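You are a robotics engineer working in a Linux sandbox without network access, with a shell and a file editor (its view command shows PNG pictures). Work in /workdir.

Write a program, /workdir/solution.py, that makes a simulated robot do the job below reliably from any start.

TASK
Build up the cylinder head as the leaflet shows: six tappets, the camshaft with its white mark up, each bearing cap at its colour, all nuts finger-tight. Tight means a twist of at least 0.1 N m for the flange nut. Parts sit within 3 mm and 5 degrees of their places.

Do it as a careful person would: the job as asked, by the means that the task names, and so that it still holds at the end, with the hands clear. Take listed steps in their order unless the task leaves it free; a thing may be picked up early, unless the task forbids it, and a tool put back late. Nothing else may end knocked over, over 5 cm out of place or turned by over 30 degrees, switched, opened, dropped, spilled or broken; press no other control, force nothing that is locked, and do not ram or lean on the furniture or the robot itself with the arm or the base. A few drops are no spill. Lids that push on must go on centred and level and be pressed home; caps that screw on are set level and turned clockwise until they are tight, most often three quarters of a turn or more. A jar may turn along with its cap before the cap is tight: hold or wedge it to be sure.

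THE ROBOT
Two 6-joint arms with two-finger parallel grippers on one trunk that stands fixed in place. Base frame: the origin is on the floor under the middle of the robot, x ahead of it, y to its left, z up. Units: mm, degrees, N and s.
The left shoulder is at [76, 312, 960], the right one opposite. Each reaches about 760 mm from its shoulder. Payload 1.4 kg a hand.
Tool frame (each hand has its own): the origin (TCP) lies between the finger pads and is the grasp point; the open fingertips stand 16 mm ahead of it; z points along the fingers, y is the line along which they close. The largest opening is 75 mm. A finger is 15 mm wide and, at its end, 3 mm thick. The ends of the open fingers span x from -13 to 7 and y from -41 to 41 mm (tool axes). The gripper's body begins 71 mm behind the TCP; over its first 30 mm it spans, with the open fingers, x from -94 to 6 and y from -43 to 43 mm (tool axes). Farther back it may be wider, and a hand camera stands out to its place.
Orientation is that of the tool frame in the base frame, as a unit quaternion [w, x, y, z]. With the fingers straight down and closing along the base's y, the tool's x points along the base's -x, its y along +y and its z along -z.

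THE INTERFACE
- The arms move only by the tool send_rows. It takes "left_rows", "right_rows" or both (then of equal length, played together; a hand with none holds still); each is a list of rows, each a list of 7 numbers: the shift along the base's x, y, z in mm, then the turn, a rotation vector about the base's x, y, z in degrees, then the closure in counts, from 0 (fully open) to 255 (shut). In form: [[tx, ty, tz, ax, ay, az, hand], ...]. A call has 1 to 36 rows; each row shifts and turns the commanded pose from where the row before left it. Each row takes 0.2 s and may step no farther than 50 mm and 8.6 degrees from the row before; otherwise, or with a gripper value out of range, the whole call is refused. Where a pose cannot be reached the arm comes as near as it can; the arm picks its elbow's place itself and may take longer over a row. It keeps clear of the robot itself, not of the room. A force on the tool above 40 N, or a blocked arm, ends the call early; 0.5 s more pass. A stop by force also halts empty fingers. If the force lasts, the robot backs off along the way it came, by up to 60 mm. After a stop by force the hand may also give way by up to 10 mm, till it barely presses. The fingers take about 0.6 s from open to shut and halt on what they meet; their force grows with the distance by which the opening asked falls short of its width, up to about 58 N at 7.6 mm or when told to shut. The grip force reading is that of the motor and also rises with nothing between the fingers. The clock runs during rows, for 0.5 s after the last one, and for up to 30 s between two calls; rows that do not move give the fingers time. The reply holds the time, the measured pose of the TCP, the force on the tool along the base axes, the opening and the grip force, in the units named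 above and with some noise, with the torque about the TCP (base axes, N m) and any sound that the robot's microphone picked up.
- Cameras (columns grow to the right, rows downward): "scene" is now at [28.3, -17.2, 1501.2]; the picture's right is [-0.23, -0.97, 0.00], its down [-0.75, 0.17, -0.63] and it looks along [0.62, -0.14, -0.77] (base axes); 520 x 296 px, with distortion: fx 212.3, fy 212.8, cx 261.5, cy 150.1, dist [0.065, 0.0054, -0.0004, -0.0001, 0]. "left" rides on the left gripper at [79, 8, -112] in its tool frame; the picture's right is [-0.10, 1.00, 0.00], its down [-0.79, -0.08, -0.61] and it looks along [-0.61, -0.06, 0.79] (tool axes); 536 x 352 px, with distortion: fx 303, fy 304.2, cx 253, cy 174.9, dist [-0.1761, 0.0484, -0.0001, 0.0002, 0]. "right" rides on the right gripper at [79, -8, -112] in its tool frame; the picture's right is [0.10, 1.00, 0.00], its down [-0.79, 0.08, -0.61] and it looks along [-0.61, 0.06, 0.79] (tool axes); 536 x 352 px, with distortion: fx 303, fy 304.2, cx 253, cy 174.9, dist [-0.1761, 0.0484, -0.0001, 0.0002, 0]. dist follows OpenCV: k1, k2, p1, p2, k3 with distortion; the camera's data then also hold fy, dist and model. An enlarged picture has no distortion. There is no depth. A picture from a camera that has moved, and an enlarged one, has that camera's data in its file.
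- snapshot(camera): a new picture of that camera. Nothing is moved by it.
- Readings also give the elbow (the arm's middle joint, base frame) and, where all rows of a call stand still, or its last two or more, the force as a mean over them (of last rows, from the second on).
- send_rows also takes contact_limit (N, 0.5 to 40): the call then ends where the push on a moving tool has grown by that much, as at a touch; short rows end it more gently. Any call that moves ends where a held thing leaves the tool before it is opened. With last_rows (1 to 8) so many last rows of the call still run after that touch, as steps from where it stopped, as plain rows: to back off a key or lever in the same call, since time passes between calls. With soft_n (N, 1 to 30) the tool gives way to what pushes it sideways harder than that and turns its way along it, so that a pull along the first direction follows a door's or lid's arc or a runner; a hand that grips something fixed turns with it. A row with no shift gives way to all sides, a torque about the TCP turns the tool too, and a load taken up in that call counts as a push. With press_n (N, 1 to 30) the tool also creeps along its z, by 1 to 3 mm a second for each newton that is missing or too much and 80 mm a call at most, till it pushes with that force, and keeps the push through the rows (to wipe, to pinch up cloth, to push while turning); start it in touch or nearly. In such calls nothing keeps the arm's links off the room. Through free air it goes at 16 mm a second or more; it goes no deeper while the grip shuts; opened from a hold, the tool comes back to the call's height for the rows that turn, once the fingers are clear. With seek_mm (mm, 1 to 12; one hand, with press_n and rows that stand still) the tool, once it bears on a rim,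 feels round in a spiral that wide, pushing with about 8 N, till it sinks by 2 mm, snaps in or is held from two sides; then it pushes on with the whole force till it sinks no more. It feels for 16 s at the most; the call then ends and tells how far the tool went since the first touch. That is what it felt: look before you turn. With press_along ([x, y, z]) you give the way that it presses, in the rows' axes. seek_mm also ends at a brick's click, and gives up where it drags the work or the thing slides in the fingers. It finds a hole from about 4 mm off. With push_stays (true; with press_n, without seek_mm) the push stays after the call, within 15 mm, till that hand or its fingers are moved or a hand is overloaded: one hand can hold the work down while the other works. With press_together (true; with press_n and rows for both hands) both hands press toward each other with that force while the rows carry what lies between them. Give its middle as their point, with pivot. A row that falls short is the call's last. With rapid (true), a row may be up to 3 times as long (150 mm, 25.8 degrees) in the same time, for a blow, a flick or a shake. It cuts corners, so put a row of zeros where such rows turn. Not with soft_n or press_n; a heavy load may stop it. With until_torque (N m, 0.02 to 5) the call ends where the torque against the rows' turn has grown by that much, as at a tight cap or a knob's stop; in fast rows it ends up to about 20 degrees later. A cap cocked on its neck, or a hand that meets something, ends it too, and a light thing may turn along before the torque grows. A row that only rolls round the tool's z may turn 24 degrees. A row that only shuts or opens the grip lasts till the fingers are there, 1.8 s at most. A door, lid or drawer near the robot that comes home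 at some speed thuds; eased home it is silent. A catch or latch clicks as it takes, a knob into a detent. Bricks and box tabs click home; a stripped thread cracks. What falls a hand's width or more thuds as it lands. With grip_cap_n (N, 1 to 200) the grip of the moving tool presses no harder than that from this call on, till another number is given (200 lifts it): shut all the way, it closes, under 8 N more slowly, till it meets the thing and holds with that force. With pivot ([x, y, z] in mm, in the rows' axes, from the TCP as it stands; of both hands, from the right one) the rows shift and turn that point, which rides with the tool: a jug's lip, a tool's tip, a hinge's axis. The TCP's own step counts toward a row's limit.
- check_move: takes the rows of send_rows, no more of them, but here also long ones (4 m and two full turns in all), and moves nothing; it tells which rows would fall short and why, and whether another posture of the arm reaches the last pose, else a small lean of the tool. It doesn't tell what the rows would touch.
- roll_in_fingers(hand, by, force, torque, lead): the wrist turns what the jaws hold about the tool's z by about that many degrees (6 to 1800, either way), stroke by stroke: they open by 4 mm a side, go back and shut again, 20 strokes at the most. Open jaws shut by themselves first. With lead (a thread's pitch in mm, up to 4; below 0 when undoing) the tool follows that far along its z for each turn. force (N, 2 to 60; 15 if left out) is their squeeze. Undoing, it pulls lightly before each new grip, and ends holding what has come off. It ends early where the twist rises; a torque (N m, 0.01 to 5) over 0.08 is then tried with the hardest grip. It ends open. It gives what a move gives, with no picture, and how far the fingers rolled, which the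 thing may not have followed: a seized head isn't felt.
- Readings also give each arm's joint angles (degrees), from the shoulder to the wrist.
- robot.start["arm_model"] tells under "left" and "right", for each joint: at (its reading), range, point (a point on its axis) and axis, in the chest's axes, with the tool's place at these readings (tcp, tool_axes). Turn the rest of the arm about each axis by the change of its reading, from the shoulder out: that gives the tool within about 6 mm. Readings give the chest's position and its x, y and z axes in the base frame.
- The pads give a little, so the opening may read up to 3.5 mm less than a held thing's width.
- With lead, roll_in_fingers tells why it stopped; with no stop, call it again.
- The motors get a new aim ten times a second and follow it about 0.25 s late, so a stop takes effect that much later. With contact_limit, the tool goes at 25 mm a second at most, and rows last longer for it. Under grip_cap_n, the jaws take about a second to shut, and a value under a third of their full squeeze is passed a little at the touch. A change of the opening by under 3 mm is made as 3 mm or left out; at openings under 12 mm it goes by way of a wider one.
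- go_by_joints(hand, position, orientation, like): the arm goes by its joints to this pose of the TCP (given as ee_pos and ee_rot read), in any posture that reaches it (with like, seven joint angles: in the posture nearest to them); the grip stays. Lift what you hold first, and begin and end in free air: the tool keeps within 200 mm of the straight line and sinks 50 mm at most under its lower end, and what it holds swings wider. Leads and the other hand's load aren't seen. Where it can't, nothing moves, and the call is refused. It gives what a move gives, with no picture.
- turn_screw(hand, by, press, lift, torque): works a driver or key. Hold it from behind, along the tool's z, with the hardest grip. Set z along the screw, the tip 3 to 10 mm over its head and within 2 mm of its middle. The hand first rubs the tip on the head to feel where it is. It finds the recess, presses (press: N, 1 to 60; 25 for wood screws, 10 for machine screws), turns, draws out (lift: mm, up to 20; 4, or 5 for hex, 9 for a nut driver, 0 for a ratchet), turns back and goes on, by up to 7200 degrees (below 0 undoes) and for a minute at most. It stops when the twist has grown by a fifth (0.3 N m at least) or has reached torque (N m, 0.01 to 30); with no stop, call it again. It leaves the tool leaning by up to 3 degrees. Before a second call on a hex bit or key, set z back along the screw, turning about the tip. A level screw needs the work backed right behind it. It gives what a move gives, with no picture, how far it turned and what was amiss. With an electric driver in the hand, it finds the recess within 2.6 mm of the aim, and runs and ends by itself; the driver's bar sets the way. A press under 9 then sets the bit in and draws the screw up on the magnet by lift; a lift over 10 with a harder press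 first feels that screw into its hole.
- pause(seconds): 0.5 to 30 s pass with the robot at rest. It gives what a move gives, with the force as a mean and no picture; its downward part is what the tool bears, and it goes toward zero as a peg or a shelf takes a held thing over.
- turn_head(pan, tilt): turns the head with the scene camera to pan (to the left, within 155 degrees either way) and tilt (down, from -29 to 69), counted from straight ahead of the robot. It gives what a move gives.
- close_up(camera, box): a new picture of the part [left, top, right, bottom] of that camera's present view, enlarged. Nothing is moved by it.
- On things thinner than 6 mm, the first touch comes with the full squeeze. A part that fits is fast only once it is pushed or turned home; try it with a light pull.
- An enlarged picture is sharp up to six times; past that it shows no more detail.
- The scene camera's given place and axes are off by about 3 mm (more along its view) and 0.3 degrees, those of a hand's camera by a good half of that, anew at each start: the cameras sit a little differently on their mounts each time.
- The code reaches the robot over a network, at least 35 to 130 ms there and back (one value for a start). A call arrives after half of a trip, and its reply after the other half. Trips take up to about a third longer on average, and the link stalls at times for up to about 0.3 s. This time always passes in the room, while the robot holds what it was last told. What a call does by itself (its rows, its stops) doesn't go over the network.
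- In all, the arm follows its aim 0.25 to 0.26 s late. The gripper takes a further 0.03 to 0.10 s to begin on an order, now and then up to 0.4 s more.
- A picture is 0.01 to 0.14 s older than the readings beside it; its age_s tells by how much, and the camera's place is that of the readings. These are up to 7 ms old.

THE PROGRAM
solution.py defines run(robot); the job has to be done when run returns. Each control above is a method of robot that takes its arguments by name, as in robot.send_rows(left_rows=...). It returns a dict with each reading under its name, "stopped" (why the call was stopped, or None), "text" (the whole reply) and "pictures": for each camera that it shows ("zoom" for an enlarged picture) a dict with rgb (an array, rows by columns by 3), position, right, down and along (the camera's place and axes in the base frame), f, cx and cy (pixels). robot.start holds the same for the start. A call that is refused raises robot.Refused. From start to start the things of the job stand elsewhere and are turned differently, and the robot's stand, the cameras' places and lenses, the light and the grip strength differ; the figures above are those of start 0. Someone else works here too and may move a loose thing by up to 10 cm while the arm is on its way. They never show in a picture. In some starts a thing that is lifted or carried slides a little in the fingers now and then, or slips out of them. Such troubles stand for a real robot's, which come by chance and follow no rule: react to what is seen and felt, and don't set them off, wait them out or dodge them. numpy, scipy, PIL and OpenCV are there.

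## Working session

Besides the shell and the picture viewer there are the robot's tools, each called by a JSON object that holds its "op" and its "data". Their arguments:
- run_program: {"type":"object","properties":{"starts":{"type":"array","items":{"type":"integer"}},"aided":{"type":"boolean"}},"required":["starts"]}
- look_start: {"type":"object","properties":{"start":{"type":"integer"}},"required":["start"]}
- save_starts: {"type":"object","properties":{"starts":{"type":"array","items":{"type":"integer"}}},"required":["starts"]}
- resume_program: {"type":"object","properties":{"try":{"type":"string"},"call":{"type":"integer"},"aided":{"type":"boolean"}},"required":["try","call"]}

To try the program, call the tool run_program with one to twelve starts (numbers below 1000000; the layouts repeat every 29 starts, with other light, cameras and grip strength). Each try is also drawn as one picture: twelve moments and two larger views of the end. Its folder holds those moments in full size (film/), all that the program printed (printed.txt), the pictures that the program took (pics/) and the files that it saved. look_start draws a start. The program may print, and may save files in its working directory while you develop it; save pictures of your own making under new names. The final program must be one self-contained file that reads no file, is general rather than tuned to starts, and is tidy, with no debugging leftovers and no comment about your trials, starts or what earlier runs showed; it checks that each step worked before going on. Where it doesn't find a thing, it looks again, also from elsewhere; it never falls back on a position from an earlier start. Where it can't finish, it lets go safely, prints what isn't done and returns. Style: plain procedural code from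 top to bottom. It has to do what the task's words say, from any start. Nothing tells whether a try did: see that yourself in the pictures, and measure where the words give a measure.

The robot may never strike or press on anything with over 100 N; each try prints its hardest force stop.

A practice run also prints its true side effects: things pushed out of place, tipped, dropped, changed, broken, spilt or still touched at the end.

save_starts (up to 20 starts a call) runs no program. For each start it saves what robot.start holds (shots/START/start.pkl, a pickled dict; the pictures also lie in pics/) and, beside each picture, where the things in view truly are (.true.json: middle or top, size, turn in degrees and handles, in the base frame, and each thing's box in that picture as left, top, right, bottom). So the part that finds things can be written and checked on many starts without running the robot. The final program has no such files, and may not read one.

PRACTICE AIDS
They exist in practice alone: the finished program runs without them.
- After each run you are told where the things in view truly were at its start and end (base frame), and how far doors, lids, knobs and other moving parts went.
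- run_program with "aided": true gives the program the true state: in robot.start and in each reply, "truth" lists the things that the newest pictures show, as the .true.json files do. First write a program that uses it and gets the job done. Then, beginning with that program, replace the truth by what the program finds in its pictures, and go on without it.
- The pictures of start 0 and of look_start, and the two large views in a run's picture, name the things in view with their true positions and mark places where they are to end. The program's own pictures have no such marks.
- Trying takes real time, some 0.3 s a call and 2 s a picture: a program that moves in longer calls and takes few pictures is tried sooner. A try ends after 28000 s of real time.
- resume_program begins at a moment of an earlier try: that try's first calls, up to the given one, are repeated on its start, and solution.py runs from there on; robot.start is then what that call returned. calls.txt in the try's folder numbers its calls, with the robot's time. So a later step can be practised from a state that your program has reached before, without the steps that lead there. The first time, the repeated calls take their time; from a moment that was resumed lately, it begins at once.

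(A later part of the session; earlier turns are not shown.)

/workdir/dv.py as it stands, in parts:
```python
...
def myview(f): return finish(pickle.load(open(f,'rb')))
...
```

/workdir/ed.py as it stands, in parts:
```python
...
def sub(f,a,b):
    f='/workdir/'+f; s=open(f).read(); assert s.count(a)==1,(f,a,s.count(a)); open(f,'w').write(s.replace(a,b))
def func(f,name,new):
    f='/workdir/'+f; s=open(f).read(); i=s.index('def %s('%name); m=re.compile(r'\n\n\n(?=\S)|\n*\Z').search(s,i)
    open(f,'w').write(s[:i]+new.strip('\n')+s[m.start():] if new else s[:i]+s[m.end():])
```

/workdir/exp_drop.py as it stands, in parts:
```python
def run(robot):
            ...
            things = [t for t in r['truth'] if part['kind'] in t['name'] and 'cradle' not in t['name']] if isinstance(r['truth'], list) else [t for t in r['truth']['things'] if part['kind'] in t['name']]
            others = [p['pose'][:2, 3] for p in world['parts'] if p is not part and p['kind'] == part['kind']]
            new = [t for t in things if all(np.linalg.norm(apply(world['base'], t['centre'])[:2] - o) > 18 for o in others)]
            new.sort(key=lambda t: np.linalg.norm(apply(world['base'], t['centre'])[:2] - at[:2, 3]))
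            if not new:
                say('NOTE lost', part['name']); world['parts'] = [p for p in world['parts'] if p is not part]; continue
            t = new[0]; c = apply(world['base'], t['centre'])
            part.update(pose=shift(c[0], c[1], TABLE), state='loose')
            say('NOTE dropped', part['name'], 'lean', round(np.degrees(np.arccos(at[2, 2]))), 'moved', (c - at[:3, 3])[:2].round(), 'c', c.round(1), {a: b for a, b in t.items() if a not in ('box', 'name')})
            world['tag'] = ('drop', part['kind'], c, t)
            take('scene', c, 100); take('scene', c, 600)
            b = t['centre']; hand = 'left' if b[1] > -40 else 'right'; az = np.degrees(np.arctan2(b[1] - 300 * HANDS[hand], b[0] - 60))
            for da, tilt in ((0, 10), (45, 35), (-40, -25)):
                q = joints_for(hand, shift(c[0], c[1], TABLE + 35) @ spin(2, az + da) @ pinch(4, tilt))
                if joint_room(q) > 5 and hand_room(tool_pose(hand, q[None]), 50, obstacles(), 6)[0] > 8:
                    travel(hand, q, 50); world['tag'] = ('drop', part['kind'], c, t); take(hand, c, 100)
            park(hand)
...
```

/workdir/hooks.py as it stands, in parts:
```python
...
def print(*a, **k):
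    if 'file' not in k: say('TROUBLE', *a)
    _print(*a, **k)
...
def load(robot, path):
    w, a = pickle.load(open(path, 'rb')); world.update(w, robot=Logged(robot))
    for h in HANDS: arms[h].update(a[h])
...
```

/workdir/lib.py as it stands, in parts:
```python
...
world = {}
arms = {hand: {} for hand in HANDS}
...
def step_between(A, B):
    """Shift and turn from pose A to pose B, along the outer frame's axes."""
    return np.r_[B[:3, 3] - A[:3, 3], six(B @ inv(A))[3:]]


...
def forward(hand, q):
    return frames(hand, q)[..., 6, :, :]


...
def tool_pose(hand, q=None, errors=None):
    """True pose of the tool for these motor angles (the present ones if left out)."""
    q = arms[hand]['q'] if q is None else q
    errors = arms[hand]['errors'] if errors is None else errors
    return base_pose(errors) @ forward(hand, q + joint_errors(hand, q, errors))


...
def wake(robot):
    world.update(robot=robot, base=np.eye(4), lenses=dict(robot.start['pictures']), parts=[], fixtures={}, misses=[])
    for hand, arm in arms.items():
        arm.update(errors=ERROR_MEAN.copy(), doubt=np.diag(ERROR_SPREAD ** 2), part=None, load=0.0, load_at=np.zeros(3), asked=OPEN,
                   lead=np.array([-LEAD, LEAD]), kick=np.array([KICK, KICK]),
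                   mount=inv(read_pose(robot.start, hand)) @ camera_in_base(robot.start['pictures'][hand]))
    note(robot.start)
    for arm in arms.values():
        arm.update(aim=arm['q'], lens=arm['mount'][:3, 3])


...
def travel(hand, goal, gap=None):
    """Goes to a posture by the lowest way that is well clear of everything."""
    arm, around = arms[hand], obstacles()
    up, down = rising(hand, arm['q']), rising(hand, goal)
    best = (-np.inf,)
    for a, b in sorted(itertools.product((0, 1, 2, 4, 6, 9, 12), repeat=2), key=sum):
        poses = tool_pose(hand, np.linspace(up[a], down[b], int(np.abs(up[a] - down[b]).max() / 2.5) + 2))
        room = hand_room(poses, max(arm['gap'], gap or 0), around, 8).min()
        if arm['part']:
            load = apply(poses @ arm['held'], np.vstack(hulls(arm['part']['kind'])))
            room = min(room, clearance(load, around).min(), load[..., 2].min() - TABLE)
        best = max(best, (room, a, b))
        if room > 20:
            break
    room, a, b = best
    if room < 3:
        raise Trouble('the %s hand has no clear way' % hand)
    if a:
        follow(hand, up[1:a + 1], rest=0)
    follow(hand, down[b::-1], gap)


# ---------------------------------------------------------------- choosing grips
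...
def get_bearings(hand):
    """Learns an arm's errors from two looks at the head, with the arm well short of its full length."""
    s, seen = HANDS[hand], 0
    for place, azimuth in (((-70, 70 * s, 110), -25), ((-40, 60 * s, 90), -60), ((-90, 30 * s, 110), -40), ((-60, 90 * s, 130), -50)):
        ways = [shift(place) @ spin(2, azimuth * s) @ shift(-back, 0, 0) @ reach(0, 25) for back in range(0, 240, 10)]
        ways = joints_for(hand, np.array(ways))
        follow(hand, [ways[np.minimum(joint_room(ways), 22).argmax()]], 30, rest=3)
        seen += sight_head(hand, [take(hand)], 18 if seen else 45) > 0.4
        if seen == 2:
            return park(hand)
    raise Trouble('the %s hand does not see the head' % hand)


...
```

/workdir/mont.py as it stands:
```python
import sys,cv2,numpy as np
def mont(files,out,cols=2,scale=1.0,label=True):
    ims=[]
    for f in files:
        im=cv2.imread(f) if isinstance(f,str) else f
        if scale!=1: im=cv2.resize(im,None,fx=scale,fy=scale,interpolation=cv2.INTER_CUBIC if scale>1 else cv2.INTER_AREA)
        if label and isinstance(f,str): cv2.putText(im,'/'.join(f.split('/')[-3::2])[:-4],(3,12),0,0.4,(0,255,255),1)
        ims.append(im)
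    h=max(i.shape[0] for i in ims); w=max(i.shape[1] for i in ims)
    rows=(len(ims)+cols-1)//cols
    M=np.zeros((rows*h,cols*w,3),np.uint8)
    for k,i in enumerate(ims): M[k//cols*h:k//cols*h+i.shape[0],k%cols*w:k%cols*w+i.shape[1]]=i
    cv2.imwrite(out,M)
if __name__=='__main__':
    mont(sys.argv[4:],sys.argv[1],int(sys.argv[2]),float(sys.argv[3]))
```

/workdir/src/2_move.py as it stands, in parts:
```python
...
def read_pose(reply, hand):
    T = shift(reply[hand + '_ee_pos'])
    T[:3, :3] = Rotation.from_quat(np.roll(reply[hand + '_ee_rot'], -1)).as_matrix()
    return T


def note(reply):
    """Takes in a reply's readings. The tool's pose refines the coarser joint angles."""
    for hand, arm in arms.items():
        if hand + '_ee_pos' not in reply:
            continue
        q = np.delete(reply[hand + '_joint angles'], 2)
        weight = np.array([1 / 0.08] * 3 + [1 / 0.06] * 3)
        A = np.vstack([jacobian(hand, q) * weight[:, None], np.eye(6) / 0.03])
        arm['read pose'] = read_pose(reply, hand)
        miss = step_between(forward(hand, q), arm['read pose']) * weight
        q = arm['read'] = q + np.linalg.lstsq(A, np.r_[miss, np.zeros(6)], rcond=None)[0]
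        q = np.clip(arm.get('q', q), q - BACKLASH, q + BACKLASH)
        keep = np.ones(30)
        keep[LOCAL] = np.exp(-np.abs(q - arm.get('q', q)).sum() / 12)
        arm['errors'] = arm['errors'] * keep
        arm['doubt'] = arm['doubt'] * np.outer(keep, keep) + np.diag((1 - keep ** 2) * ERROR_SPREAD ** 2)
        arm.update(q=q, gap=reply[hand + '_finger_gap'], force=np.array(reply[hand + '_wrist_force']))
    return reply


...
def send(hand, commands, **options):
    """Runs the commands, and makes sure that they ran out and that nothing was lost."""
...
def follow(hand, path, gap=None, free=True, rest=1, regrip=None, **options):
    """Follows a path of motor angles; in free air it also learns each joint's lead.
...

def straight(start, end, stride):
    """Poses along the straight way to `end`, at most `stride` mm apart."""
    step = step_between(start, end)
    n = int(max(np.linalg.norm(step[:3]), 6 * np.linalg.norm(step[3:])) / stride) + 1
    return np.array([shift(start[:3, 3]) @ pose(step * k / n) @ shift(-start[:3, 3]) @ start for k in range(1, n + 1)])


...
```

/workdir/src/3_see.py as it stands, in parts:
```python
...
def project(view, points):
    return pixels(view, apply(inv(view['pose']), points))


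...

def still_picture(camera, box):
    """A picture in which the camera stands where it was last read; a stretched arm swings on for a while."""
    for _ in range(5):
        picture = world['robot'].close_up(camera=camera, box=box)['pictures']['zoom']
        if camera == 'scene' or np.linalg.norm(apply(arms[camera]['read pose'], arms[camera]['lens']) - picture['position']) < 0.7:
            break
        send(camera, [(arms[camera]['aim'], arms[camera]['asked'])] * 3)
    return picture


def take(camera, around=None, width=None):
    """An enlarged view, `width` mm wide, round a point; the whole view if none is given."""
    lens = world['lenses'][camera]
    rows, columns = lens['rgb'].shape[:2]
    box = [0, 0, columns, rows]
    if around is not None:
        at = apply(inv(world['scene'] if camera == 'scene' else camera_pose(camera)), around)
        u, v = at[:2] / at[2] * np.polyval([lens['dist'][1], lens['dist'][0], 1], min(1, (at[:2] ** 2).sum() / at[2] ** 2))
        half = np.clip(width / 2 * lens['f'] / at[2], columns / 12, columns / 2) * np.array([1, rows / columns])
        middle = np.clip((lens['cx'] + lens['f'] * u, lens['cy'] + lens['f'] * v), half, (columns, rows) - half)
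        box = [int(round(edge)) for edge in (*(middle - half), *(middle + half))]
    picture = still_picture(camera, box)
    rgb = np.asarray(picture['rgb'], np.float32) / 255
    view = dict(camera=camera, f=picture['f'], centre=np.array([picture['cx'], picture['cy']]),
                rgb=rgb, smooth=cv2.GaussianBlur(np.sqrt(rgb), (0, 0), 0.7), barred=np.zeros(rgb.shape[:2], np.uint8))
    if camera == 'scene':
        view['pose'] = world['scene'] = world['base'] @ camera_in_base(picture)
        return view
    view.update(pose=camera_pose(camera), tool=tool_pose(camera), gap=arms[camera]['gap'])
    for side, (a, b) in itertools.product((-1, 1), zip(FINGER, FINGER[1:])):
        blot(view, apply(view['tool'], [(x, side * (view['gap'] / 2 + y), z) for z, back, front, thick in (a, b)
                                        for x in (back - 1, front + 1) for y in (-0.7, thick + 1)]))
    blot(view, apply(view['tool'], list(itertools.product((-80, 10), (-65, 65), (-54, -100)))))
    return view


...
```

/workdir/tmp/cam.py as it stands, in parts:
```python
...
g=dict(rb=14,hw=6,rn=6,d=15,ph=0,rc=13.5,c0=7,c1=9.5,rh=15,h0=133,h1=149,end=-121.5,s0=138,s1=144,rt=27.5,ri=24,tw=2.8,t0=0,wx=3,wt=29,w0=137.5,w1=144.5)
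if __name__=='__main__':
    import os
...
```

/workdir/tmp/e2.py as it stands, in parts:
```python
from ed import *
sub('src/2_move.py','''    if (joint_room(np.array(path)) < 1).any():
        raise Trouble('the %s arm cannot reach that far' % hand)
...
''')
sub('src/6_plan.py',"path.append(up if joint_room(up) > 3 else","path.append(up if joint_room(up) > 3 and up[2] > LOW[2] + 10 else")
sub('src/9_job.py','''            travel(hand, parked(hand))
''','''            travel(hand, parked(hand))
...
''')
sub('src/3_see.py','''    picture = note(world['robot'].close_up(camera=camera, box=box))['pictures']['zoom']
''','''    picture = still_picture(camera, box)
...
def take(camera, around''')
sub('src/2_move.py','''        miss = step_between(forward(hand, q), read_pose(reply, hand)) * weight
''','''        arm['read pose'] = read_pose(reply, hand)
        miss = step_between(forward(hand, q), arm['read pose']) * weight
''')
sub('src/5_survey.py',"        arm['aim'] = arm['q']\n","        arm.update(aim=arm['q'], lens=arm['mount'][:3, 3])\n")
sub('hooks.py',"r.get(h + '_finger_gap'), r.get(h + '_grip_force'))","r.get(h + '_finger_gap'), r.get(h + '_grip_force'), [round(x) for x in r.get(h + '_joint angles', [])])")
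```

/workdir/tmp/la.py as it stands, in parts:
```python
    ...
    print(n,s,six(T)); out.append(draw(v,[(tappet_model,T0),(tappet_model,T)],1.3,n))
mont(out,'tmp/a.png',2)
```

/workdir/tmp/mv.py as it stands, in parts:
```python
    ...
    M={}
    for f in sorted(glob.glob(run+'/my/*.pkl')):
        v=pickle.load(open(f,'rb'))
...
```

{"op": "run_program", "data": {"starts": [31,39,47,53], "aided": true}}

```text
start 31: the program crashed; ended at 23 s after 27 calls; force stops 0; side effects: none; picture: runs/029_start31/film.png
truly, at the start (base frame, mm): bucket tappet middle [380.0, 216.0, 752.0], turned -10.0 degrees; bucket tappet middle [391.0, 313.0, 752.0], turned -40.0 degrees; bucket tappet middle [323.0, 373.0, 752.0], turned 35.0 degrees; bucket tappet middle [429.0, 257.0, 752.0], turned -99.0 degrees; bucket tappet middle [588.0, 260.0, 752.0], turned 17.0 degrees; bucket tappet middle [505.0, 313.0, 752.0], turned 106.0 degrees; camshaft middle [266.0, -230.0, 775.0], turned -97.0 degrees; red-marked bearing cap middle [459.0, -261.0, 749.0], turned -144.0 degrees; yellow-marked bearing cap middle [611.0, -363.0, 749.0], turned 130.0 degrees; blue-marked bearing cap middle [535.0, -219.0, 749.0], turned 164.0 degrees; flange nut middle [278.0, 191.0, 745.0], turned -119.0 degrees; flange nut middle [270.0, 261.0, 745.0], turned -46.0 degrees; flange nut middle [250.0, 357.0, 745.0], turned 82.0 degrees; flange nut middle [237.0, 129.0, 745.0], turned -69.0 degrees; flange nut middle [328.0, 210.0, 745.0], turned 5.0 degrees; flange nut middle [302.0, 312.0, 745.0], turned -121.0 degrees
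truly, at the end (base frame, mm): bucket tappet middle [380.0, 216.0, 752.0], turned -10.0 degrees; bucket tappet middle [391.0, 313.0, 752.0], turned -40.0 degrees; bucket tappet middle [323.0, 373.0, 752.0], turned 35.0 degrees; bucket tappet middle [429.0, 257.0, 752.0], turned -99.0 degrees; bucket tappet middle [588.0, 260.0, 752.0], turned 17.0 degrees; bucket tappet middle [505.0, 313.0, 752.0], turned 106.0 degrees; camshaft middle [266.0, -230.0, 775.0], turned -97.0 degrees; red-marked bearing cap middle [459.0, -261.0, 749.0], turned -144.0 degrees; yellow-marked bearing cap middle [611.0, -363.0, 749.0], turned 130.0 degrees; blue-marked bearing cap middle [535.0, -219.0, 749.0], turned 164.0 degrees; flange nut middle [278.0, 191.0, 745.0], turned -119.0 degrees; flange nut middle [270.0, 261.0, 745.0], turned -46.0 degrees; flange nut middle [250.0, 357.0, 745.0], turned 82.0 degrees; flange nut middle [237.0, 129.0, 745.0], turned -69.0 degrees; flange nut middle [328.0, 210.0, 745.0], turned 5.0 degrees; flange nut middle [302.0, 312.0, 745.0], turned -121.0 degrees
Traceback (most recent call last):
  File "solution.py", line 1706, in run
    wake(robot); get_ready(); R = world['robot']; rng = np.random.default_rng(int(abs(world['base'][0, 3]) * 100))
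                 ~~~~~~~~~^^
  File "solution.py", line 1519, in get_ready
    get_bearings(hand)
    ~~~~~~~~~~~~^^^^^^
  File "solution.py", line 1506, in get_bearings
    seen += sight_head(hand, [take(hand)], 18 if seen else 45) > 0.4
                              ~~~~^^^^^^
  File "solution.py", line 1645, in take
    pickle.dump(dict({a: b for a, b in v.items() if a not in ('smooth', 'rgb', 'barred')}, rgb=(v['rgb'] * 255 + .5).astype('u1'), barred=np.packbits(v['barred']), tag=world.get('tag'), read=camera_in_base(world['robot'].reply['pictures']['zoom']), q=arms.get(camera, {}).get('q'), fitted=list(world.get('fitted', []))), open('my/%04d.pkl' % v['n'], 'wb'))
                                                                                                                                                                                                              ~~~~~~~~~~~~~~~~~~~~~~~~~~~~~~~~^^^^^^^^
KeyError: 'zoom'

start 39: the program crashed; ended at 25 s after 31 calls; force stops 0; side effects: none; picture: runs/029_start39/film.png
truly, at the start (base frame, mm): bucket tappet middle [341.0, 105.0, 752.0], turned -26.0 degrees; bucket tappet middle [326.0, 167.0, 752.0], turned -30.0 degrees; bucket tappet middle [374.0, 308.0, 752.0], turned -42.0 degrees; bucket tappet middle [430.0, 230.0, 752.0], turned -26.0 degrees; bucket tappet middle [557.0, 287.0, 752.0], turned 55.0 degrees; bucket tappet middle [687.0, 306.0, 752.0], turned -15.0 degrees; camshaft middle [316.0, -199.0, 775.0], turned -83.0 degrees; red-marked bearing cap middle [684.0, -270.0, 749.0], turned -77.0 degrees; yellow-marked bearing cap middle [550.0, -322.0, 749.0], turned 114.0 degrees; blue-marked bearing cap middle [434.0, -252.0, 749.0], turned -31.0 degrees;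 flange nut middle [305.0, 262.0, 745.0], turned 11.0 degrees; flange nut middle [312.0, 333.0, 745.0], turned -163.0 degrees; flange nut middle [293.0, 424.0, 745.0], turned 94.0 degrees; flange nut middle [502.0, 200.0, 745.0], turned 157.0 degrees; flange nut middle [429.0, 308.0, 745.0], turned 135.0 degrees; flange nut middle [442.0, 459.0, 745.0], turned 113.0 degrees
truly, at the end (base frame, mm): bucket tappet middle [341.0, 105.0, 752.0], turned -26.0 degrees; bucket tappet middle [326.0, 167.0, 752.0], turned -30.0 degrees; bucket tappet middle [374.0, 308.0, 752.0], turned -42.0 degrees; bucket tappet middle [430.0, 230.0, 752.0], turned -26.0 degrees; bucket tappet middle [557.0, 287.0, 752.0], turned 55.0 degrees; bucket tappet middle [687.0, 306.0, 752.0], turned -15.0 degrees; camshaft middle [316.0, -199.0, 775.0], turned -83.0 degrees; red-marked bearing cap middle [684.0, -270.0, 749.0], turned -77.0 degrees; yellow-marked bearing cap middle [550.0, -322.0, 749.0], turned 114.0 degrees; blue-marked bearing cap middle [434.0, -252.0, 749.0], turned -31.0 degrees; flange nut middle [305.0, 262.0, 745.0], turned 11.0 degrees; flange nut middle [312.0, 333.0, 745.0], turned -163.0 degrees; flange nut middle [293.0, 424.0, 745.0], turned 94.0 degrees; flange nut middle [502.0, 200.0, 745.0], turned 157.0 degrees; flange nut middle [429.0, 308.0, 745.0], turned 135.0 degrees; flange nut middle [442.0, 459.0, 745.0], turned 113.0 degrees
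Traceback (most recent call last):
  File "solution.py", line 1706, in run
    wake(robot); get_ready(); R = world['robot']; rng = np.random.default_rng(int(abs(world['base'][0, 3]) * 100))
                 ~~~~~~~~~^^
  File "solution.py", line 1519, in get_ready
    get_bearings(hand)
    ~~~~~~~~~~~~^^^^^^
  File "solution.py", line 1506, in get_bearings
    seen += sight_head(hand, [take(hand)], 18 if seen else 45) > 0.4
                              ~~~~^^^^^^
  File "solution.py", line 1645, in take
    pickle.dump(dict({a: b for a, b in v.items() if a not in ('smooth', 'rgb', 'barred')}, rgb=(v['rgb'] * 255 + .5).astype('u1'), barred=np.packbits(v['barred']), tag=world.get('tag'), read=camera_in_base(world['robot'].reply['pictures']['zoom']), q=arms.get(camera, {}).get('q'), fitted=list(world.get('fitted', []))), open('my/%04d.pkl' % v['n'], 'wb'))
                                                                                                                                                                                                              ~~~~~~~~~~~~~~~~~~~~~~~~~~~~~~~~^^^^^^^^
KeyError: 'zoom'

start 47: the program crashed; ended at 22 s after 27 calls; force stops 0; side effects: none; picture: runs/029_start47/film.png
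truly, at the start (base frame, mm): bucket tappet middle [543.0, 214.0, 752.0], turned 176.0 degrees; bucket tappet middle [438.0, 318.0, 752.0], turned 23.0 degrees; bucket tappet middle [419.0, 391.0, 752.0], turned -117.0 degrees; bucket tappet middle [615.0, 228.0, 752.0], turned 111.0 degrees; bucket tappet middle [536.0, 324.0, 752.0], turned -104.0 degrees; bucket tappet middle [627.0, 352.0, 752.0], turned 2.0 degrees; camshaft middle [332.0, -279.0, 775.0], turned -84.0 degrees; red-marked bearing cap middle [575.0, -310.0, 749.0], turned -14.0 degrees; yellow-marked bearing cap middle [431.0, -288.0, 749.0], turned 72.0 degrees; blue-marked bearing cap middle [570.0, -176.0, 749.0], turned 123.0 degrees; flange nut middle [300.0, 45.0, 745.0], turned -173.0 degrees; flange nut middle [343.0, 145.0, 745.0], turned -54.0 degrees; flange nut middle [268.0, 239.0, 745.0], turned -86.0 degrees; flange nut middle [296.0, 122.0, 745.0], turned -114.0 degrees; flange nut middle [323.0, 242.0, 745.0], turned -54.0 degrees; flange nut middle [370.0, 366.0, 745.0], turned 148.0 degrees
truly, at the end (base frame, mm): bucket tappet middle [543.0, 214.0, 752.0], turned 176.0 degrees; bucket tappet middle [438.0, 318.0, 752.0], turned 23.0 degrees; bucket tappet middle [419.0, 391.0, 752.0], turned -117.0 degrees; bucket tappet middle [615.0, 228.0, 752.0], turned 111.0 degrees; bucket tappet middle [536.0, 324.0, 752.0], turned -104.0 degrees; bucket tappet middle [627.0, 352.0, 752.0], turned 2.0 degrees; camshaft middle [332.0, -279.0, 775.0], turned -84.0 degrees; red-marked bearing cap middle [575.0, -310.0, 749.0], turned -14.0 degrees; yellow-marked bearing cap middle [431.0, -288.0, 749.0], turned 72.0 degrees; blue-marked bearing cap middle [570.0, -176.0, 749.0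], turned 123.0 degrees; flange nut middle [300.0, 45.0, 745.0], turned -173.0 degrees; flange nut middle [343.0, 145.0, 745.0], turned -54.0 degrees; flange nut middle [268.0, 239.0, 745.0], turned -86.0 degrees; flange nut middle [296.0, 122.0, 745.0], turned -114.0 degrees; flange nut middle [323.0, 242.0, 745.0], turned -54.0 degrees; flange nut middle [370.0, 366.0, 745.0], turned 148.0 degrees
Traceback (most recent call last):
  File "solution.py", line 1706, in run
    wake(robot); get_ready(); R = world['robot']; rng = np.random.default_rng(int(abs(world['base'][0, 3]) * 100))
                 ~~~~~~~~~^^
  File "solution.py", line 1519, in get_ready
    get_bearings(hand)
    ~~~~~~~~~~~~^^^^^^
  File "solution.py", line 1506, in get_bearings
    seen += sight_head(hand, [take(hand)], 18 if seen else 45) > 0.4
                              ~~~~^^^^^^
  File "solution.py", line 1645, in take
    pickle.dump(dict({a: b for a, b in v.items() if a not in ('smooth', 'rgb', 'barred')}, rgb=(v['rgb'] * 255 + .5).astype('u1'), barred=np.packbits(v['barred']), tag=world.get('tag'), read=camera_in_base(world['robot'].reply['pictures']['zoom']), q=arms.get(camera, {}).get('q'), fitted=list(world.get('fitted', []))), open('my/%04d.pkl' % v['n'], 'wb'))
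                                                                                                                                                                                                              ~~~~~~~~~~~~~~~~~~~~~~~~~~~~~~~~^^^^^^^^
KeyError: 'zoom'

start 53: the program crashed; ended at 39 s after 39 calls; force stops 0; side effects: none; picture: runs/029_start53/film.png
truly, at the start (base frame, mm): bucket tappet middle [356.0, 98.0, 752.0], turned -112.0 degrees; bucket tappet middle [403.0, 263.0, 752.0], turned 56.0 degrees; bucket tappet middle [472.0, 296.0, 752.0], turned 101.0 degrees; bucket tappet middle [468.0, 238.0, 752.0], turned -138.0 degrees; bucket tappet middle [663.0, 241.0, 752.0], turned -69.0 degrees; bucket tappet middle [593.0, 281.0, 752.0], turned -175.0 degrees; camshaft middle [275.0, -346.0, 775.0], turned -87.0 degrees; red-marked bearing cap middle [343.0, -344.0, 749.0], turned -9.0 degrees; yellow-marked bearing cap middle [472.0, -474.0, 749.0], turned 69.0 degrees; blue-marked bearing cap middle [324.0, -166.0, 749.0], turned -74.0 degrees; flange nut middle [256.0, 134.0, 745.0], turned 160.0 degrees; flange nut middle [297.0, 114.0, 745.0], turned 88.0 degrees; flange nut middle [391.0, 405.0, 745.0], turned -52.0 degrees; flange nut middle [366.0, 141.0, 745.0], turned 19.0 degrees; flange nut middle [350.0, 212.0, 745.0], turned -13.0 degrees; flange nut middle [541.0, 244.0, 745.0], turned -170.0 degrees
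truly, at the end (base frame, mm): bucket tappet middle [356.0, 98.0, 752.0], turned -112.0 degrees; bucket tappet middle [403.0, 263.0, 752.0], turned 56.0 degrees; bucket tappet middle [472.0, 296.0, 752.0], turned 101.0 degrees; bucket tappet middle [468.0, 238.0, 752.0], turned -138.0 degrees; bucket tappet middle [663.0, 241.0, 752.0], turned -69.0 degrees; bucket tappet middle [593.0, 281.0, 752.0], turned -175.0 degrees; camshaft middle [275.0, -346.0, 775.0], turned -87.0 degrees; red-marked bearing cap middle [343.0, -344.0, 749.0], turned -9.0 degrees; yellow-marked bearing cap middle [472.0, -474.0, 749.0], turned 69.0 degrees; blue-marked bearing cap middle [324.0, -166.0, 749.0], turned -74.0 degrees; flange nut middle [256.0, 134.0, 745.0], turned 160.0 degrees; flange nut middle [297.0, 114.0, 745.0], turned 88.0 degrees; flange nut middle [391.0, 405.0, 745.0], turned -52.0 degrees; flange nut middle [366.0, 141.0, 745.0], turned 19.0 degrees; flange nut middle [350.0, 212.0, 745.0], turned -13.0 degrees; flange nut middle [541.0, 244.0, 745.0], turned -170.0 degrees
Traceback (most recent call last):
  File "solution.py", line 1706, in run
    wake(robot); get_ready(); R = world['robot']; rng = np.random.default_rng(int(abs(world['base'][0, 3]) * 100))
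                 ~~~~~~~~~^^
  File "solution.py", line 1519, in get_ready
    get_bearings(hand)
    ~~~~~~~~~~~~^^^^^^
  File "solution.py", line 1506, in get_bearings
    seen += sight_head(hand, [take(hand)], 18 if seen else 45) > 0.4
                              ~~~~^^^^^^
  File "solution.py", line 1645, in take
    pickle.dump(dict({a: b for a, b in v.items() if a not in ('smooth', 'rgb', 'barred')}, rgb=(v['rgb'] * 255 + .5).astype('u1'), barred=np.packbits(v['barred']), tag=world.get('tag'), read=camera_in_base(world['robot'].reply['pictures']['zoom']), q=arms.get(camera, {}).get('q'), fitted=list(world.get('fitted', []))), open('my/%04d.pkl' % v['n'], 'wb'))
                                                                                                                                                                                                              ~~~~~~~~~~~~~~~~~~~~~~~~~~~~~~~~^^^^^^^^
KeyError: 'zoom'
```

```bash
cd /workdir && sed -n 16,34p runs/029_start31/log.txt | cut -c1-200; python3 - <<'EOF'
import json,glob,numpy as np
for f in sorted(glob.glob('/workdir/runs/029_start31/pics/*.json'))[-9:]:
    if 'true' in f: continue
    j=json.load(open(f)); print(f[-16:],j.get('position'),j.get('along'),j.get('age_s'))
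EOF
```

```text
14 close_up {'camera': 'left', 'box': [109, 52, 395, 240]} t None 
[14] find_fingers True [  79.24    7.25 -113.21  -28.42  -31.34   91.82]
15 send_rows {'left_rows': 17} t 12.9 ([410.0, 66.3, 946.4], [-0.2, 0.5, 1.3], [0.05, 0.1, -0.09], 30.4, 0.1, [34, 18, 0, 92, 44, 93, 8]) []
16 close_up {'camera': 'left', 'box': [0, 0, 536, 352]} t None 
[16] sight left 45 0.6 [ 5.6 -1.4  8.1 -1.6 -0.7  1. ] chi 0.6 q [34. 18. 92. 43. 93.  8.]
17 send_rows {'left_rows': 8} t 16.0 ([435.4, 59.5, 916.0], [-4.3, 2.0, -1.9], [0.05, -0.08, 0.01], 30.4, 0.0, [31, 28, 0, 85, 45, 79, -28]) []
18 close_up {'camera': 'left', 'box': [0, 0, 536, 352]} t None 
19 send_rows {'left_rows': 3} t 17.2 ([435.5, 59.5, 916.0], [-6.0, 1.8, -1.6], [0.01, -0.06, 0.03], 30.4, 0.1, [31, 28, 0, 85, 45, 79, -28]) []
20 close_up {'camera': 'left', 'box': [0, 0, 536, 352]} t None 
21 send_rows {'left_rows': 3} t 18.7 ([435.7, 59.6, 916.1], [-4.4, 2.7, -1.3], [0.02, -0.04, 0.03], 30.4, 0.1, [31, 28, 0, 85, 45, 79, -28]) []
22 close_up {'camera': 'left', 'box': [0, 0, 536, 352]} t None 
23 send_rows {'left_rows': 3} t 20.0 ([435.8, 59.6, 916.2], [-3.3, 2.0, -0.4], [0.0, -0.06, 0.03], 30.4, 0.0, [31, 28, 0, 85, 45, 79, -28]) []
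24 close_up {'camera': 'left', 'box': [0, 0, 536, 352]} t None 
25 send_rows {'left_rows': 3} t 21.3 ([435.9, 59.6, 916.3], [-3.9, 1.5, -0.5], [0.02, -0.04, 0.03], 30.4, 0.1, [31, 28, 0, 85, 45, 79, -28]) []
26 close_up {'camera': 'left', 'box': [0, 0, 536, 352]} t None 
27 send_rows {'left_rows': 3} t 22.6 ([435.8, 59.6, 916.5], [-3.8, 1.2, -0.5], [0.07, -0.04, 0.06], 30.4, 0.1, [31, 28, 0, 85, 45, 79, -28]) []
cs/013_zoom.json [23.9, -0.1, 1493.1] [0.5441, -0.0005, -0.839] 0.029
cs/014_zoom.json [23.9, -0.1, 1493.1] [0.5441, -0.0005, -0.839] 0.039
cs/015_zoom.json [148.9, 505.4, 1132.6] [0.6082, -0.0467, -0.7924] 0.034
cs/018_zoom.json [305.3, 126.5, 1011.9] [0.7796, -0.4474, -0.4382] 0.047
cs/020_zoom.json [384.5, 166.8, 985.7] [0.3779, -0.7984, -0.4687] 0.033
cs/022_zoom.json [384.6, 166.9, 985.7] [0.378, -0.7985, -0.4685] 0.049
cs/025_zoom.json [384.7, 166.9, 985.7] [0.3782, -0.7986, -0.4682] 0.021
cs/027_zoom.json [384.8, 166.9, 985.8] [0.3784, -0.7986, -0.468] 0.026
cs/029_zoom.json [384.9, 166.9, 985.8] [0.3786, -0.7986, -0.4679] 0.032
```

```bash
cd /workdir && cat > tmp/e3.py <<'EOF'
from ed import *
func('src/3_see.py','still_picture','')
sub('src/3_see.py','''    picture = still_picture(camera, box)
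''','''    picture = world['robot'].close_up(camera=camera, box=box)['pictures']['zoom']
''')
sub('src/2_move.py','''        arm['read pose'] = read_pose(reply, hand)
        miss = step_between(forward(hand, q), arm['read pose']) * weight
''','''        miss = step_between(forward(hand, q), read_pose(reply, hand)) * weight
''')
sub('src/2_move.py','''        if hand + '_ee_pos' not in reply:
            continue
''','')
sub('src/5_survey.py',"        arm.update(aim=arm['q'], lens=arm['mount'][:3, 3])\n","        arm['aim'] = arm['q']\n")
sub('src/2_move.py','''def straight(start''','''def calm(hand):
    """Waits till an arm has stopped swinging."""
    arm = arms[hand]
    for _ in range(6):
        before = tool_pose(hand)
        send(hand, [(arm['aim'], arm['asked'])])
        if np.linalg.norm((tool_pose(hand) - before)[:3, 3]) < 0.6:
            return


def straight(start''')
sub('src/6_plan.py',"    follow(hand, down[b::-1], gap)\n","    follow(hand, down[b::-1], gap)\n    calm(hand)\n")
sub('src/9_job.py',".argmax()]], 30, rest=3)\n",".argmax()]], 30)\n        calm(hand)\n")
EOF
./py tmp/e3.py; ./mk.sh exp_drop.py; grep -n "note(" lib.py
```

```text
209:def note(reply):
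250:        reply = note(world['robot'].send_rows(**{hand + '_rows': rows[first:first + 36]}, **options))
369:    note(world['robot'].go_by_joints(hand=hand, position=T[:3, 3].tolist(), like=np.insert(q, 2, 0).tolist(),
793:    note(robot.start)
805:        note(world['robot'].turn_head(pan=pan, tilt=tilt))
```

{"op": "run_program", "data": {"starts": [31,39,47,53], "aided": true}}

```text
start 31: the program crashed; ended at 432 s after 311 calls; force stops 0; side effects: cam cap red is still touched; picture: runs/030_start31/film.png
truly, at the start (base frame, mm): bucket tappet middle [380.0, 216.0, 752.0], turned -10.0 degrees; bucket tappet middle [391.0, 313.0, 752.0], turned -40.0 degrees; bucket tappet middle [323.0, 373.0, 752.0], turned 35.0 degrees; bucket tappet middle [429.0, 257.0, 752.0], turned -99.0 degrees; bucket tappet middle [588.0, 260.0, 752.0], turned 17.0 degrees; bucket tappet middle [505.0, 313.0, 752.0], turned 106.0 degrees; camshaft middle [266.0, -230.0, 775.0], turned -97.0 degrees; red-marked bearing cap middle [459.0, -261.0, 749.0], turned -144.0 degrees; yellow-marked bearing cap middle [611.0, -363.0, 749.0], turned 130.0 degrees; blue-marked bearing cap middle [535.0, -219.0, 749.0], turned 164.0 degrees; flange nut middle [278.0, 191.0, 745.0], turned -119.0 degrees; flange nut middle [270.0, 261.0, 745.0], turned -46.0 degrees; flange nut middle [250.0, 357.0, 745.0], turned 82.0 degrees; flange nut middle [237.0, 129.0, 745.0], turned -69.0 degrees; flange nut middle [328.0, 210.0, 745.0], turned 5.0 degrees; flange nut middle [302.0, 312.0, 745.0], turned -121.0 degrees
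truly, at the end (base frame, mm): bucket tappet middle [380.0, 44.0, 752.0], turned -64.0 degrees; bucket tappet middle [391.0, 313.0, 752.0], turned -40.0 degrees; bucket tappet middle [311.0, 1.0, 753.0], turned -46.0 degrees; bucket tappet middle [300.0, 100.0, 753.0], turned -127.0 degrees; bucket tappet middle [301.0, 38.0, 753.0], turned 53.0 degrees; bucket tappet middle [505.0, 313.0, 752.0], turned 106.0 degrees; camshaft middle [266.0, -230.0, 775.0], turned -97.0 degrees; red-marked bearing cap middle [456.0, -262.0, 777.0], turned -144.0 degrees; yellow-marked bearing cap middle [611.0, -363.0, 749.0], turned 130.0 degrees; blue-marked bearing cap middle [535.0, -219.0, 749.0], turned 164.0 degrees; flange nut middle [311.0, -83.0, 745.0], turned 7.0 degrees; flange nut middle [398.0, 58.0, 748.0], turned -112.0 degrees; flange nut middle [416.0, -134.0, 753.0], turned 105.0 degrees; flange nut middle [237.0, 129.0, 745.0], turned -69.0 degrees; flange nut middle [377.0, -80.0, 747.0], turned -174.0 degrees; flange nut middle [393.0, -147.0, 747.0], turned -127.0 degrees
Traceback (most recent call last):
  File "solution.py", line 1718, in run
    travel(hand, joints_for(hand, T)); at = held_pose(hand)
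    ~~~~~~^^^^^^^^^^^^^^^^^^^^^^^^^^^
  File "solution.py", line 1080, in travel
    poses = tool_pose(hand, np.linspace(up[a], down[b], int(np.abs(up[a] - down[b]).max() / 2.5) + 2))
                                                        ~~~^^^^^^^^^^^^^^^^^^^^^^^^^^^^^^^^^^^^^
ValueError: cannot convert float NaN to integer

start 39: the program crashed; ended at 466 s after 311 calls; force stops 0; side effects: cam cap red is still touched; picture: runs/030_start39/film.png
truly, at the start (base frame, mm): bucket tappet middle [341.0, 105.0, 752.0], turned -26.0 degrees; bucket tappet middle [326.0, 167.0, 752.0], turned -30.0 degrees; bucket tappet middle [374.0, 308.0, 752.0], turned -42.0 degrees; bucket tappet middle [430.0, 230.0, 752.0], turned -26.0 degrees; bucket tappet middle [557.0, 287.0, 752.0], turned 55.0 degrees; bucket tappet middle [687.0, 306.0, 752.0], turned -15.0 degrees; camshaft middle [316.0, -199.0, 775.0], turned -83.0 degrees; red-marked bearing cap middle [684.0, -270.0, 749.0], turned -77.0 degrees; yellow-marked bearing cap middle [550.0, -322.0, 749.0], turned 114.0 degrees; blue-marked bearing cap middle [434.0, -252.0, 749.0], turned -31.0 degrees; flange nut middle [305.0, 262.0, 745.0], turned 11.0 degrees; flange nut middle [312.0, 333.0, 745.0], turned -163.0 degrees; flange nut middle [293.0, 424.0, 745.0], turned 94.0 degrees; flange nut middle [502.0, 200.0, 745.0], turned 157.0 degrees; flange nut middle [429.0, 308.0, 745.0], turned 135.0 degrees; flange nut middle [442.0, 459.0, 745.0], turned 113.0 degrees
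truly, at the end (base frame, mm): 
trouble the left arm cannot reach that far
Traceback (most recent call last):
  File "solution.py", line 1718, in run
    travel(hand, joints_for(hand, T)); at = held_pose(hand)
    ~~~~~~^^^^^^^^^^^^^^^^^^^^^^^^^^^
  File "solution.py", line 1080, in travel
    poses = tool_pose(hand, np.linspace(up[a], down[b], int(np.abs(up[a] - down[b]).max() / 2.5) + 2))
                                                        ~~~^^^^^^^^^^^^^^^^^^^^^^^^^^^^^^^^^^^^^
ValueError: cannot convert float NaN to integer

start 47: the program ran to its end; ended at 446 s after 299 calls; force stops 0; side effects: tappet on the floor; picture: runs/030_start47/film.png
truly, at the start (base frame, mm): bucket tappet middle [543.0, 214.0, 752.0], turned 176.0 degrees; bucket tappet middle [438.0, 318.0, 752.0], turned 23.0 degrees; bucket tappet middle [419.0, 391.0, 752.0], turned -117.0 degrees; bucket tappet middle [615.0, 228.0, 752.0], turned 111.0 degrees; bucket tappet middle [536.0, 324.0, 752.0], turned -104.0 degrees; bucket tappet middle [627.0, 352.0, 752.0], turned 2.0 degrees; camshaft middle [332.0, -279.0, 775.0], turned -84.0 degrees; red-marked bearing cap middle [575.0, -310.0, 749.0], turned -14.0 degrees; yellow-marked bearing cap middle [431.0, -288.0, 749.0], turned 72.0 degrees; blue-marked bearing cap middle [570.0, -176.0, 749.0], turned 123.0 degrees; flange nut middle [300.0, 45.0, 745.0], turned -173.0 degrees; flange nut middle [343.0, 145.0, 745.0], turned -54.0 degrees; flange nut middle [268.0, 239.0, 745.0], turned -86.0 degrees; flange nut middle [296.0, 122.0, 745.0], turned -114.0 degrees; flange nut middle [323.0, 242.0, 745.0], turned -54.0 degrees; flange nut middle [370.0, 366.0, 745.0], turned 148.0 degrees
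truly, at the end (base frame, mm):

start 53: the program ran to its end; ended at 430 s after 280 calls; force stops 0; side effects: none; picture: runs/030_start53/film.png
truly, at the start (base frame, mm): bucket tappet middle [356.0, 98.0, 752.0], turned -112.0 degrees; bucket tappet middle [403.0, 263.0, 752.0], turned 56.0 degrees; bucket tappet middle [472.0, 296.0, 752.0], turned 101.0 degrees; bucket tappet middle [468.0, 238.0, 752.0], turned -138.0 degrees; bucket tappet middle [663.0, 241.0, 752.0], turned -69.0 degrees; bucket tappet middle [593.0, 281.0, 752.0], turned -175.0 degrees; camshaft middle [275.0, -346.0, 775.0], turned -87.0 degrees; red-marked bearing cap middle [343.0, -344.0, 749.0], turned -9.0 degrees; yellow-marked bearing cap middle [472.0, -474.0, 749.0], turned 69.0 degrees; blue-marked bearing cap middle [324.0, -166.0, 749.0], turned -74.0 degrees; flange nut middle [256.0, 134.0, 745.0], turned 160.0 degrees; flange nut middle [297.0, 114.0, 745.0], turned 88.0 degrees; flange nut middle [391.0, 405.0, 745.0], turned -52.0 degrees; flange nut middle [366.0, 141.0, 745.0], turned 19.0 degrees; flange nut middle [350.0, 212.0, 745.0], turned -13.0 degrees; flange nut middle [541.0, 244.0, 745.0], turned -170.0 degrees
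truly, at the end (base frame, mm): 
trouble the nut is not where it was
```

```bash
cd /workdir && grep -h "NOTE" runs/030_*/say.txt | tr -s ' ' | sed "s/'centre': [^]]*], //; s/'size': [^]]*], //; s/'//g; s/NOTE dropped//" | cut -c1-170
```

```text
[62]  tappet lean 1 moved [-62. 42.] c [-176.9 36.7 -75.3] {yaw: 53.0, tilt: 90, foot_top_z: [736.0, 771.0]}
[100]  tappet lean 25 moved [-61. 13.] c [-166.7 -0.3 -75.3] {yaw: -46.0, tilt: 90, foot_top_z: [740.0, 766.0]}
[130]  tappet lean 6 moved [-63. 44.] c [-178.1 98.7 -75.3] {yaw: -127.0, tilt: 90, foot_top_z: [735.0, 771.0]}
[165]  tappet lean 33 moved [4. 0.] c [-97.9 42.9 -76.2] {yaw: -64.0, tilt: 0, foot_top_z: [740.0, 764.0]}
[197]  nut lean 38 moved [ 51. -68.] c [ -61.3 -134.9 -75.1] {yaw: 105.0, tilt: 101, foot_top_z: [741.0, 766.0]}
[219]  nut lean 37 moved [ 29. -82.] c [ -84.2 -148. -81.1] {yaw: -127.0, tilt: 101, foot_top_z: [735.0, 760.0]}
[251]  nut lean 20 moved [ 17. -20.] c [-100.5 -81.1 -81.1] {yaw: -174.0, tilt: 103, foot_top_z: [738.0, 757.0]}
[272]  nut lean 13 moved [ -9. -28.] c [-166.4 -84.3 -83.3] {yaw: 7.0, tilt: 180, foot_top_z: [740.0, 751.0]}
[300]  nut lean 24 moved [ 34. -51.] c [-79.9 57. -80.1] {yaw: -112.0, tilt: 29, foot_top_z: [738.0, 759.0]}
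[58]  tappet lean 12 moved [-91. 104.] c [-203.8 104.7 -68.3] {yaw: -40.0, tilt: 0, foot_top_z: [740.0, 764.0]}
[96]  tappet lean 30 moved [ 14. -39.] c [-91.3 -48.9 -68.2] {yaw: -160.0, tilt: 180, foot_top_z: [740.0, 764.0]}
[121]  tappet lean 18 moved [-76. 78.] c [-194.7 81.7 -68.3] {yaw: 16.0, tilt: 0, foot_top_z: [740.0, 764.0]}
[154]  tappet lean 1 moved [-39. 39.] c [-151.6 41.9 -68.2] {yaw: -26.0, tilt: 0, foot_top_z: [740.0, 764.0]}
[206]  nut lean 37 moved [-19. 107.] c [-232.8 118.6 -75.3] {yaw: -53.0, tilt: 180, foot_top_z: [740.0, 751.0]}
[241]  nut lean 29 moved [ 57. -54.] c [-136.2 -58.1 -73.3] {yaw: -3.0, tilt: 96, foot_top_z: [736.0, 759.0]}
[270]  nut lean 57 moved [ 7. -18.] c [-190.3 -27.2 -75.4] {yaw: -16.0, tilt: 0, foot_top_z: [740.0, 751.0]}
[299] NOTE lost nut
[56]  tappet lean 36 moved [-29. 30.] c [-156. 41.6 -80.2] {yaw: -136.0, tilt: 90, foot_top_z: [736.0, 770.0]}
[90] NOTE lost tappet
[111] NOTE lost tappet
[132] NOTE lost tappet
[151] NOTE lost nut
[170] NOTE lost nut
[190] NOTE lost nut
[209] NOTE lost nut
[228] NOTE lost nut
[250] NOTE lost red cap
[271] NOTE lost blue cap
[292] NOTE lost yellow cap
[61] NOTE lost tappet
[84] NOTE lost tappet
[106] NOTE lost tappet
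[124] NOTE lost tappet
[144] NOTE lost nut
[166] NOTE lost nut
[185] NOTE lost nut
[203] NOTE lost nut
[234] NOTE lost red cap
[253] NOTE lost blue cap
[273] NOTE lost yellow cap
```

```bash
cd /workdir && cat > tmp/dr.py <<'EOF'
from dv import *
def drops(kind):
    out=[]
    for run in sorted(glob.glob('runs/03[0-9]_*')):
        cur=None
        for f in sorted(glob.glob(run+'/my/*.pkl')):
            v=pickle.load(open(f,'rb')); t=v['tag']
            if isinstance(t,tuple) and t[1]==kind:
                if cur is None or not np.array_equal(cur['c'],t[2]): cur=dict(c=t[2],t=t[3],views=[],run=run); out.append(cur)
                if len(cur['views'])<5: cur['views'].append(f)
    return out
if __name__=='__main__':
    import sys
    ims=[]
    for d in drops(sys.argv[1]):
        row=[]
        for f in [d['views'][0]]+d['views'][2:]:
            v=myview(f); u=project(v,d['c']); s=v['f']/np.linalg.norm(v['pose'][:3,3]-d['c']); w=int(s*(44 if sys.argv[1]=='tappet' else 34))
            im=cv2.resize(cv2.getRectSubPix((v['rgb'][:,:,::-1]*255).astype('u1'),(w,w),tuple(map(float,u))),(170,170),interpolation=cv2.INTER_CUBIC)
            if v['camera']!='scene': im=im[::-1,::-1].copy()
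            cv2.putText(im,'%d t%d'%(v['n'],d['t']['tilt']),(2,12),0,.4,(0,255,255),1); row.append(im)
        ims+=row+[0*row[0]]*(4-len(row))
    mont(ims,'tmp/a.png',8)
EOF
./py tmp/dr.py tappet && cp tmp/a.png tmp/b.png && ./py tmp/dr.py nut
```

```text
(no output)
```

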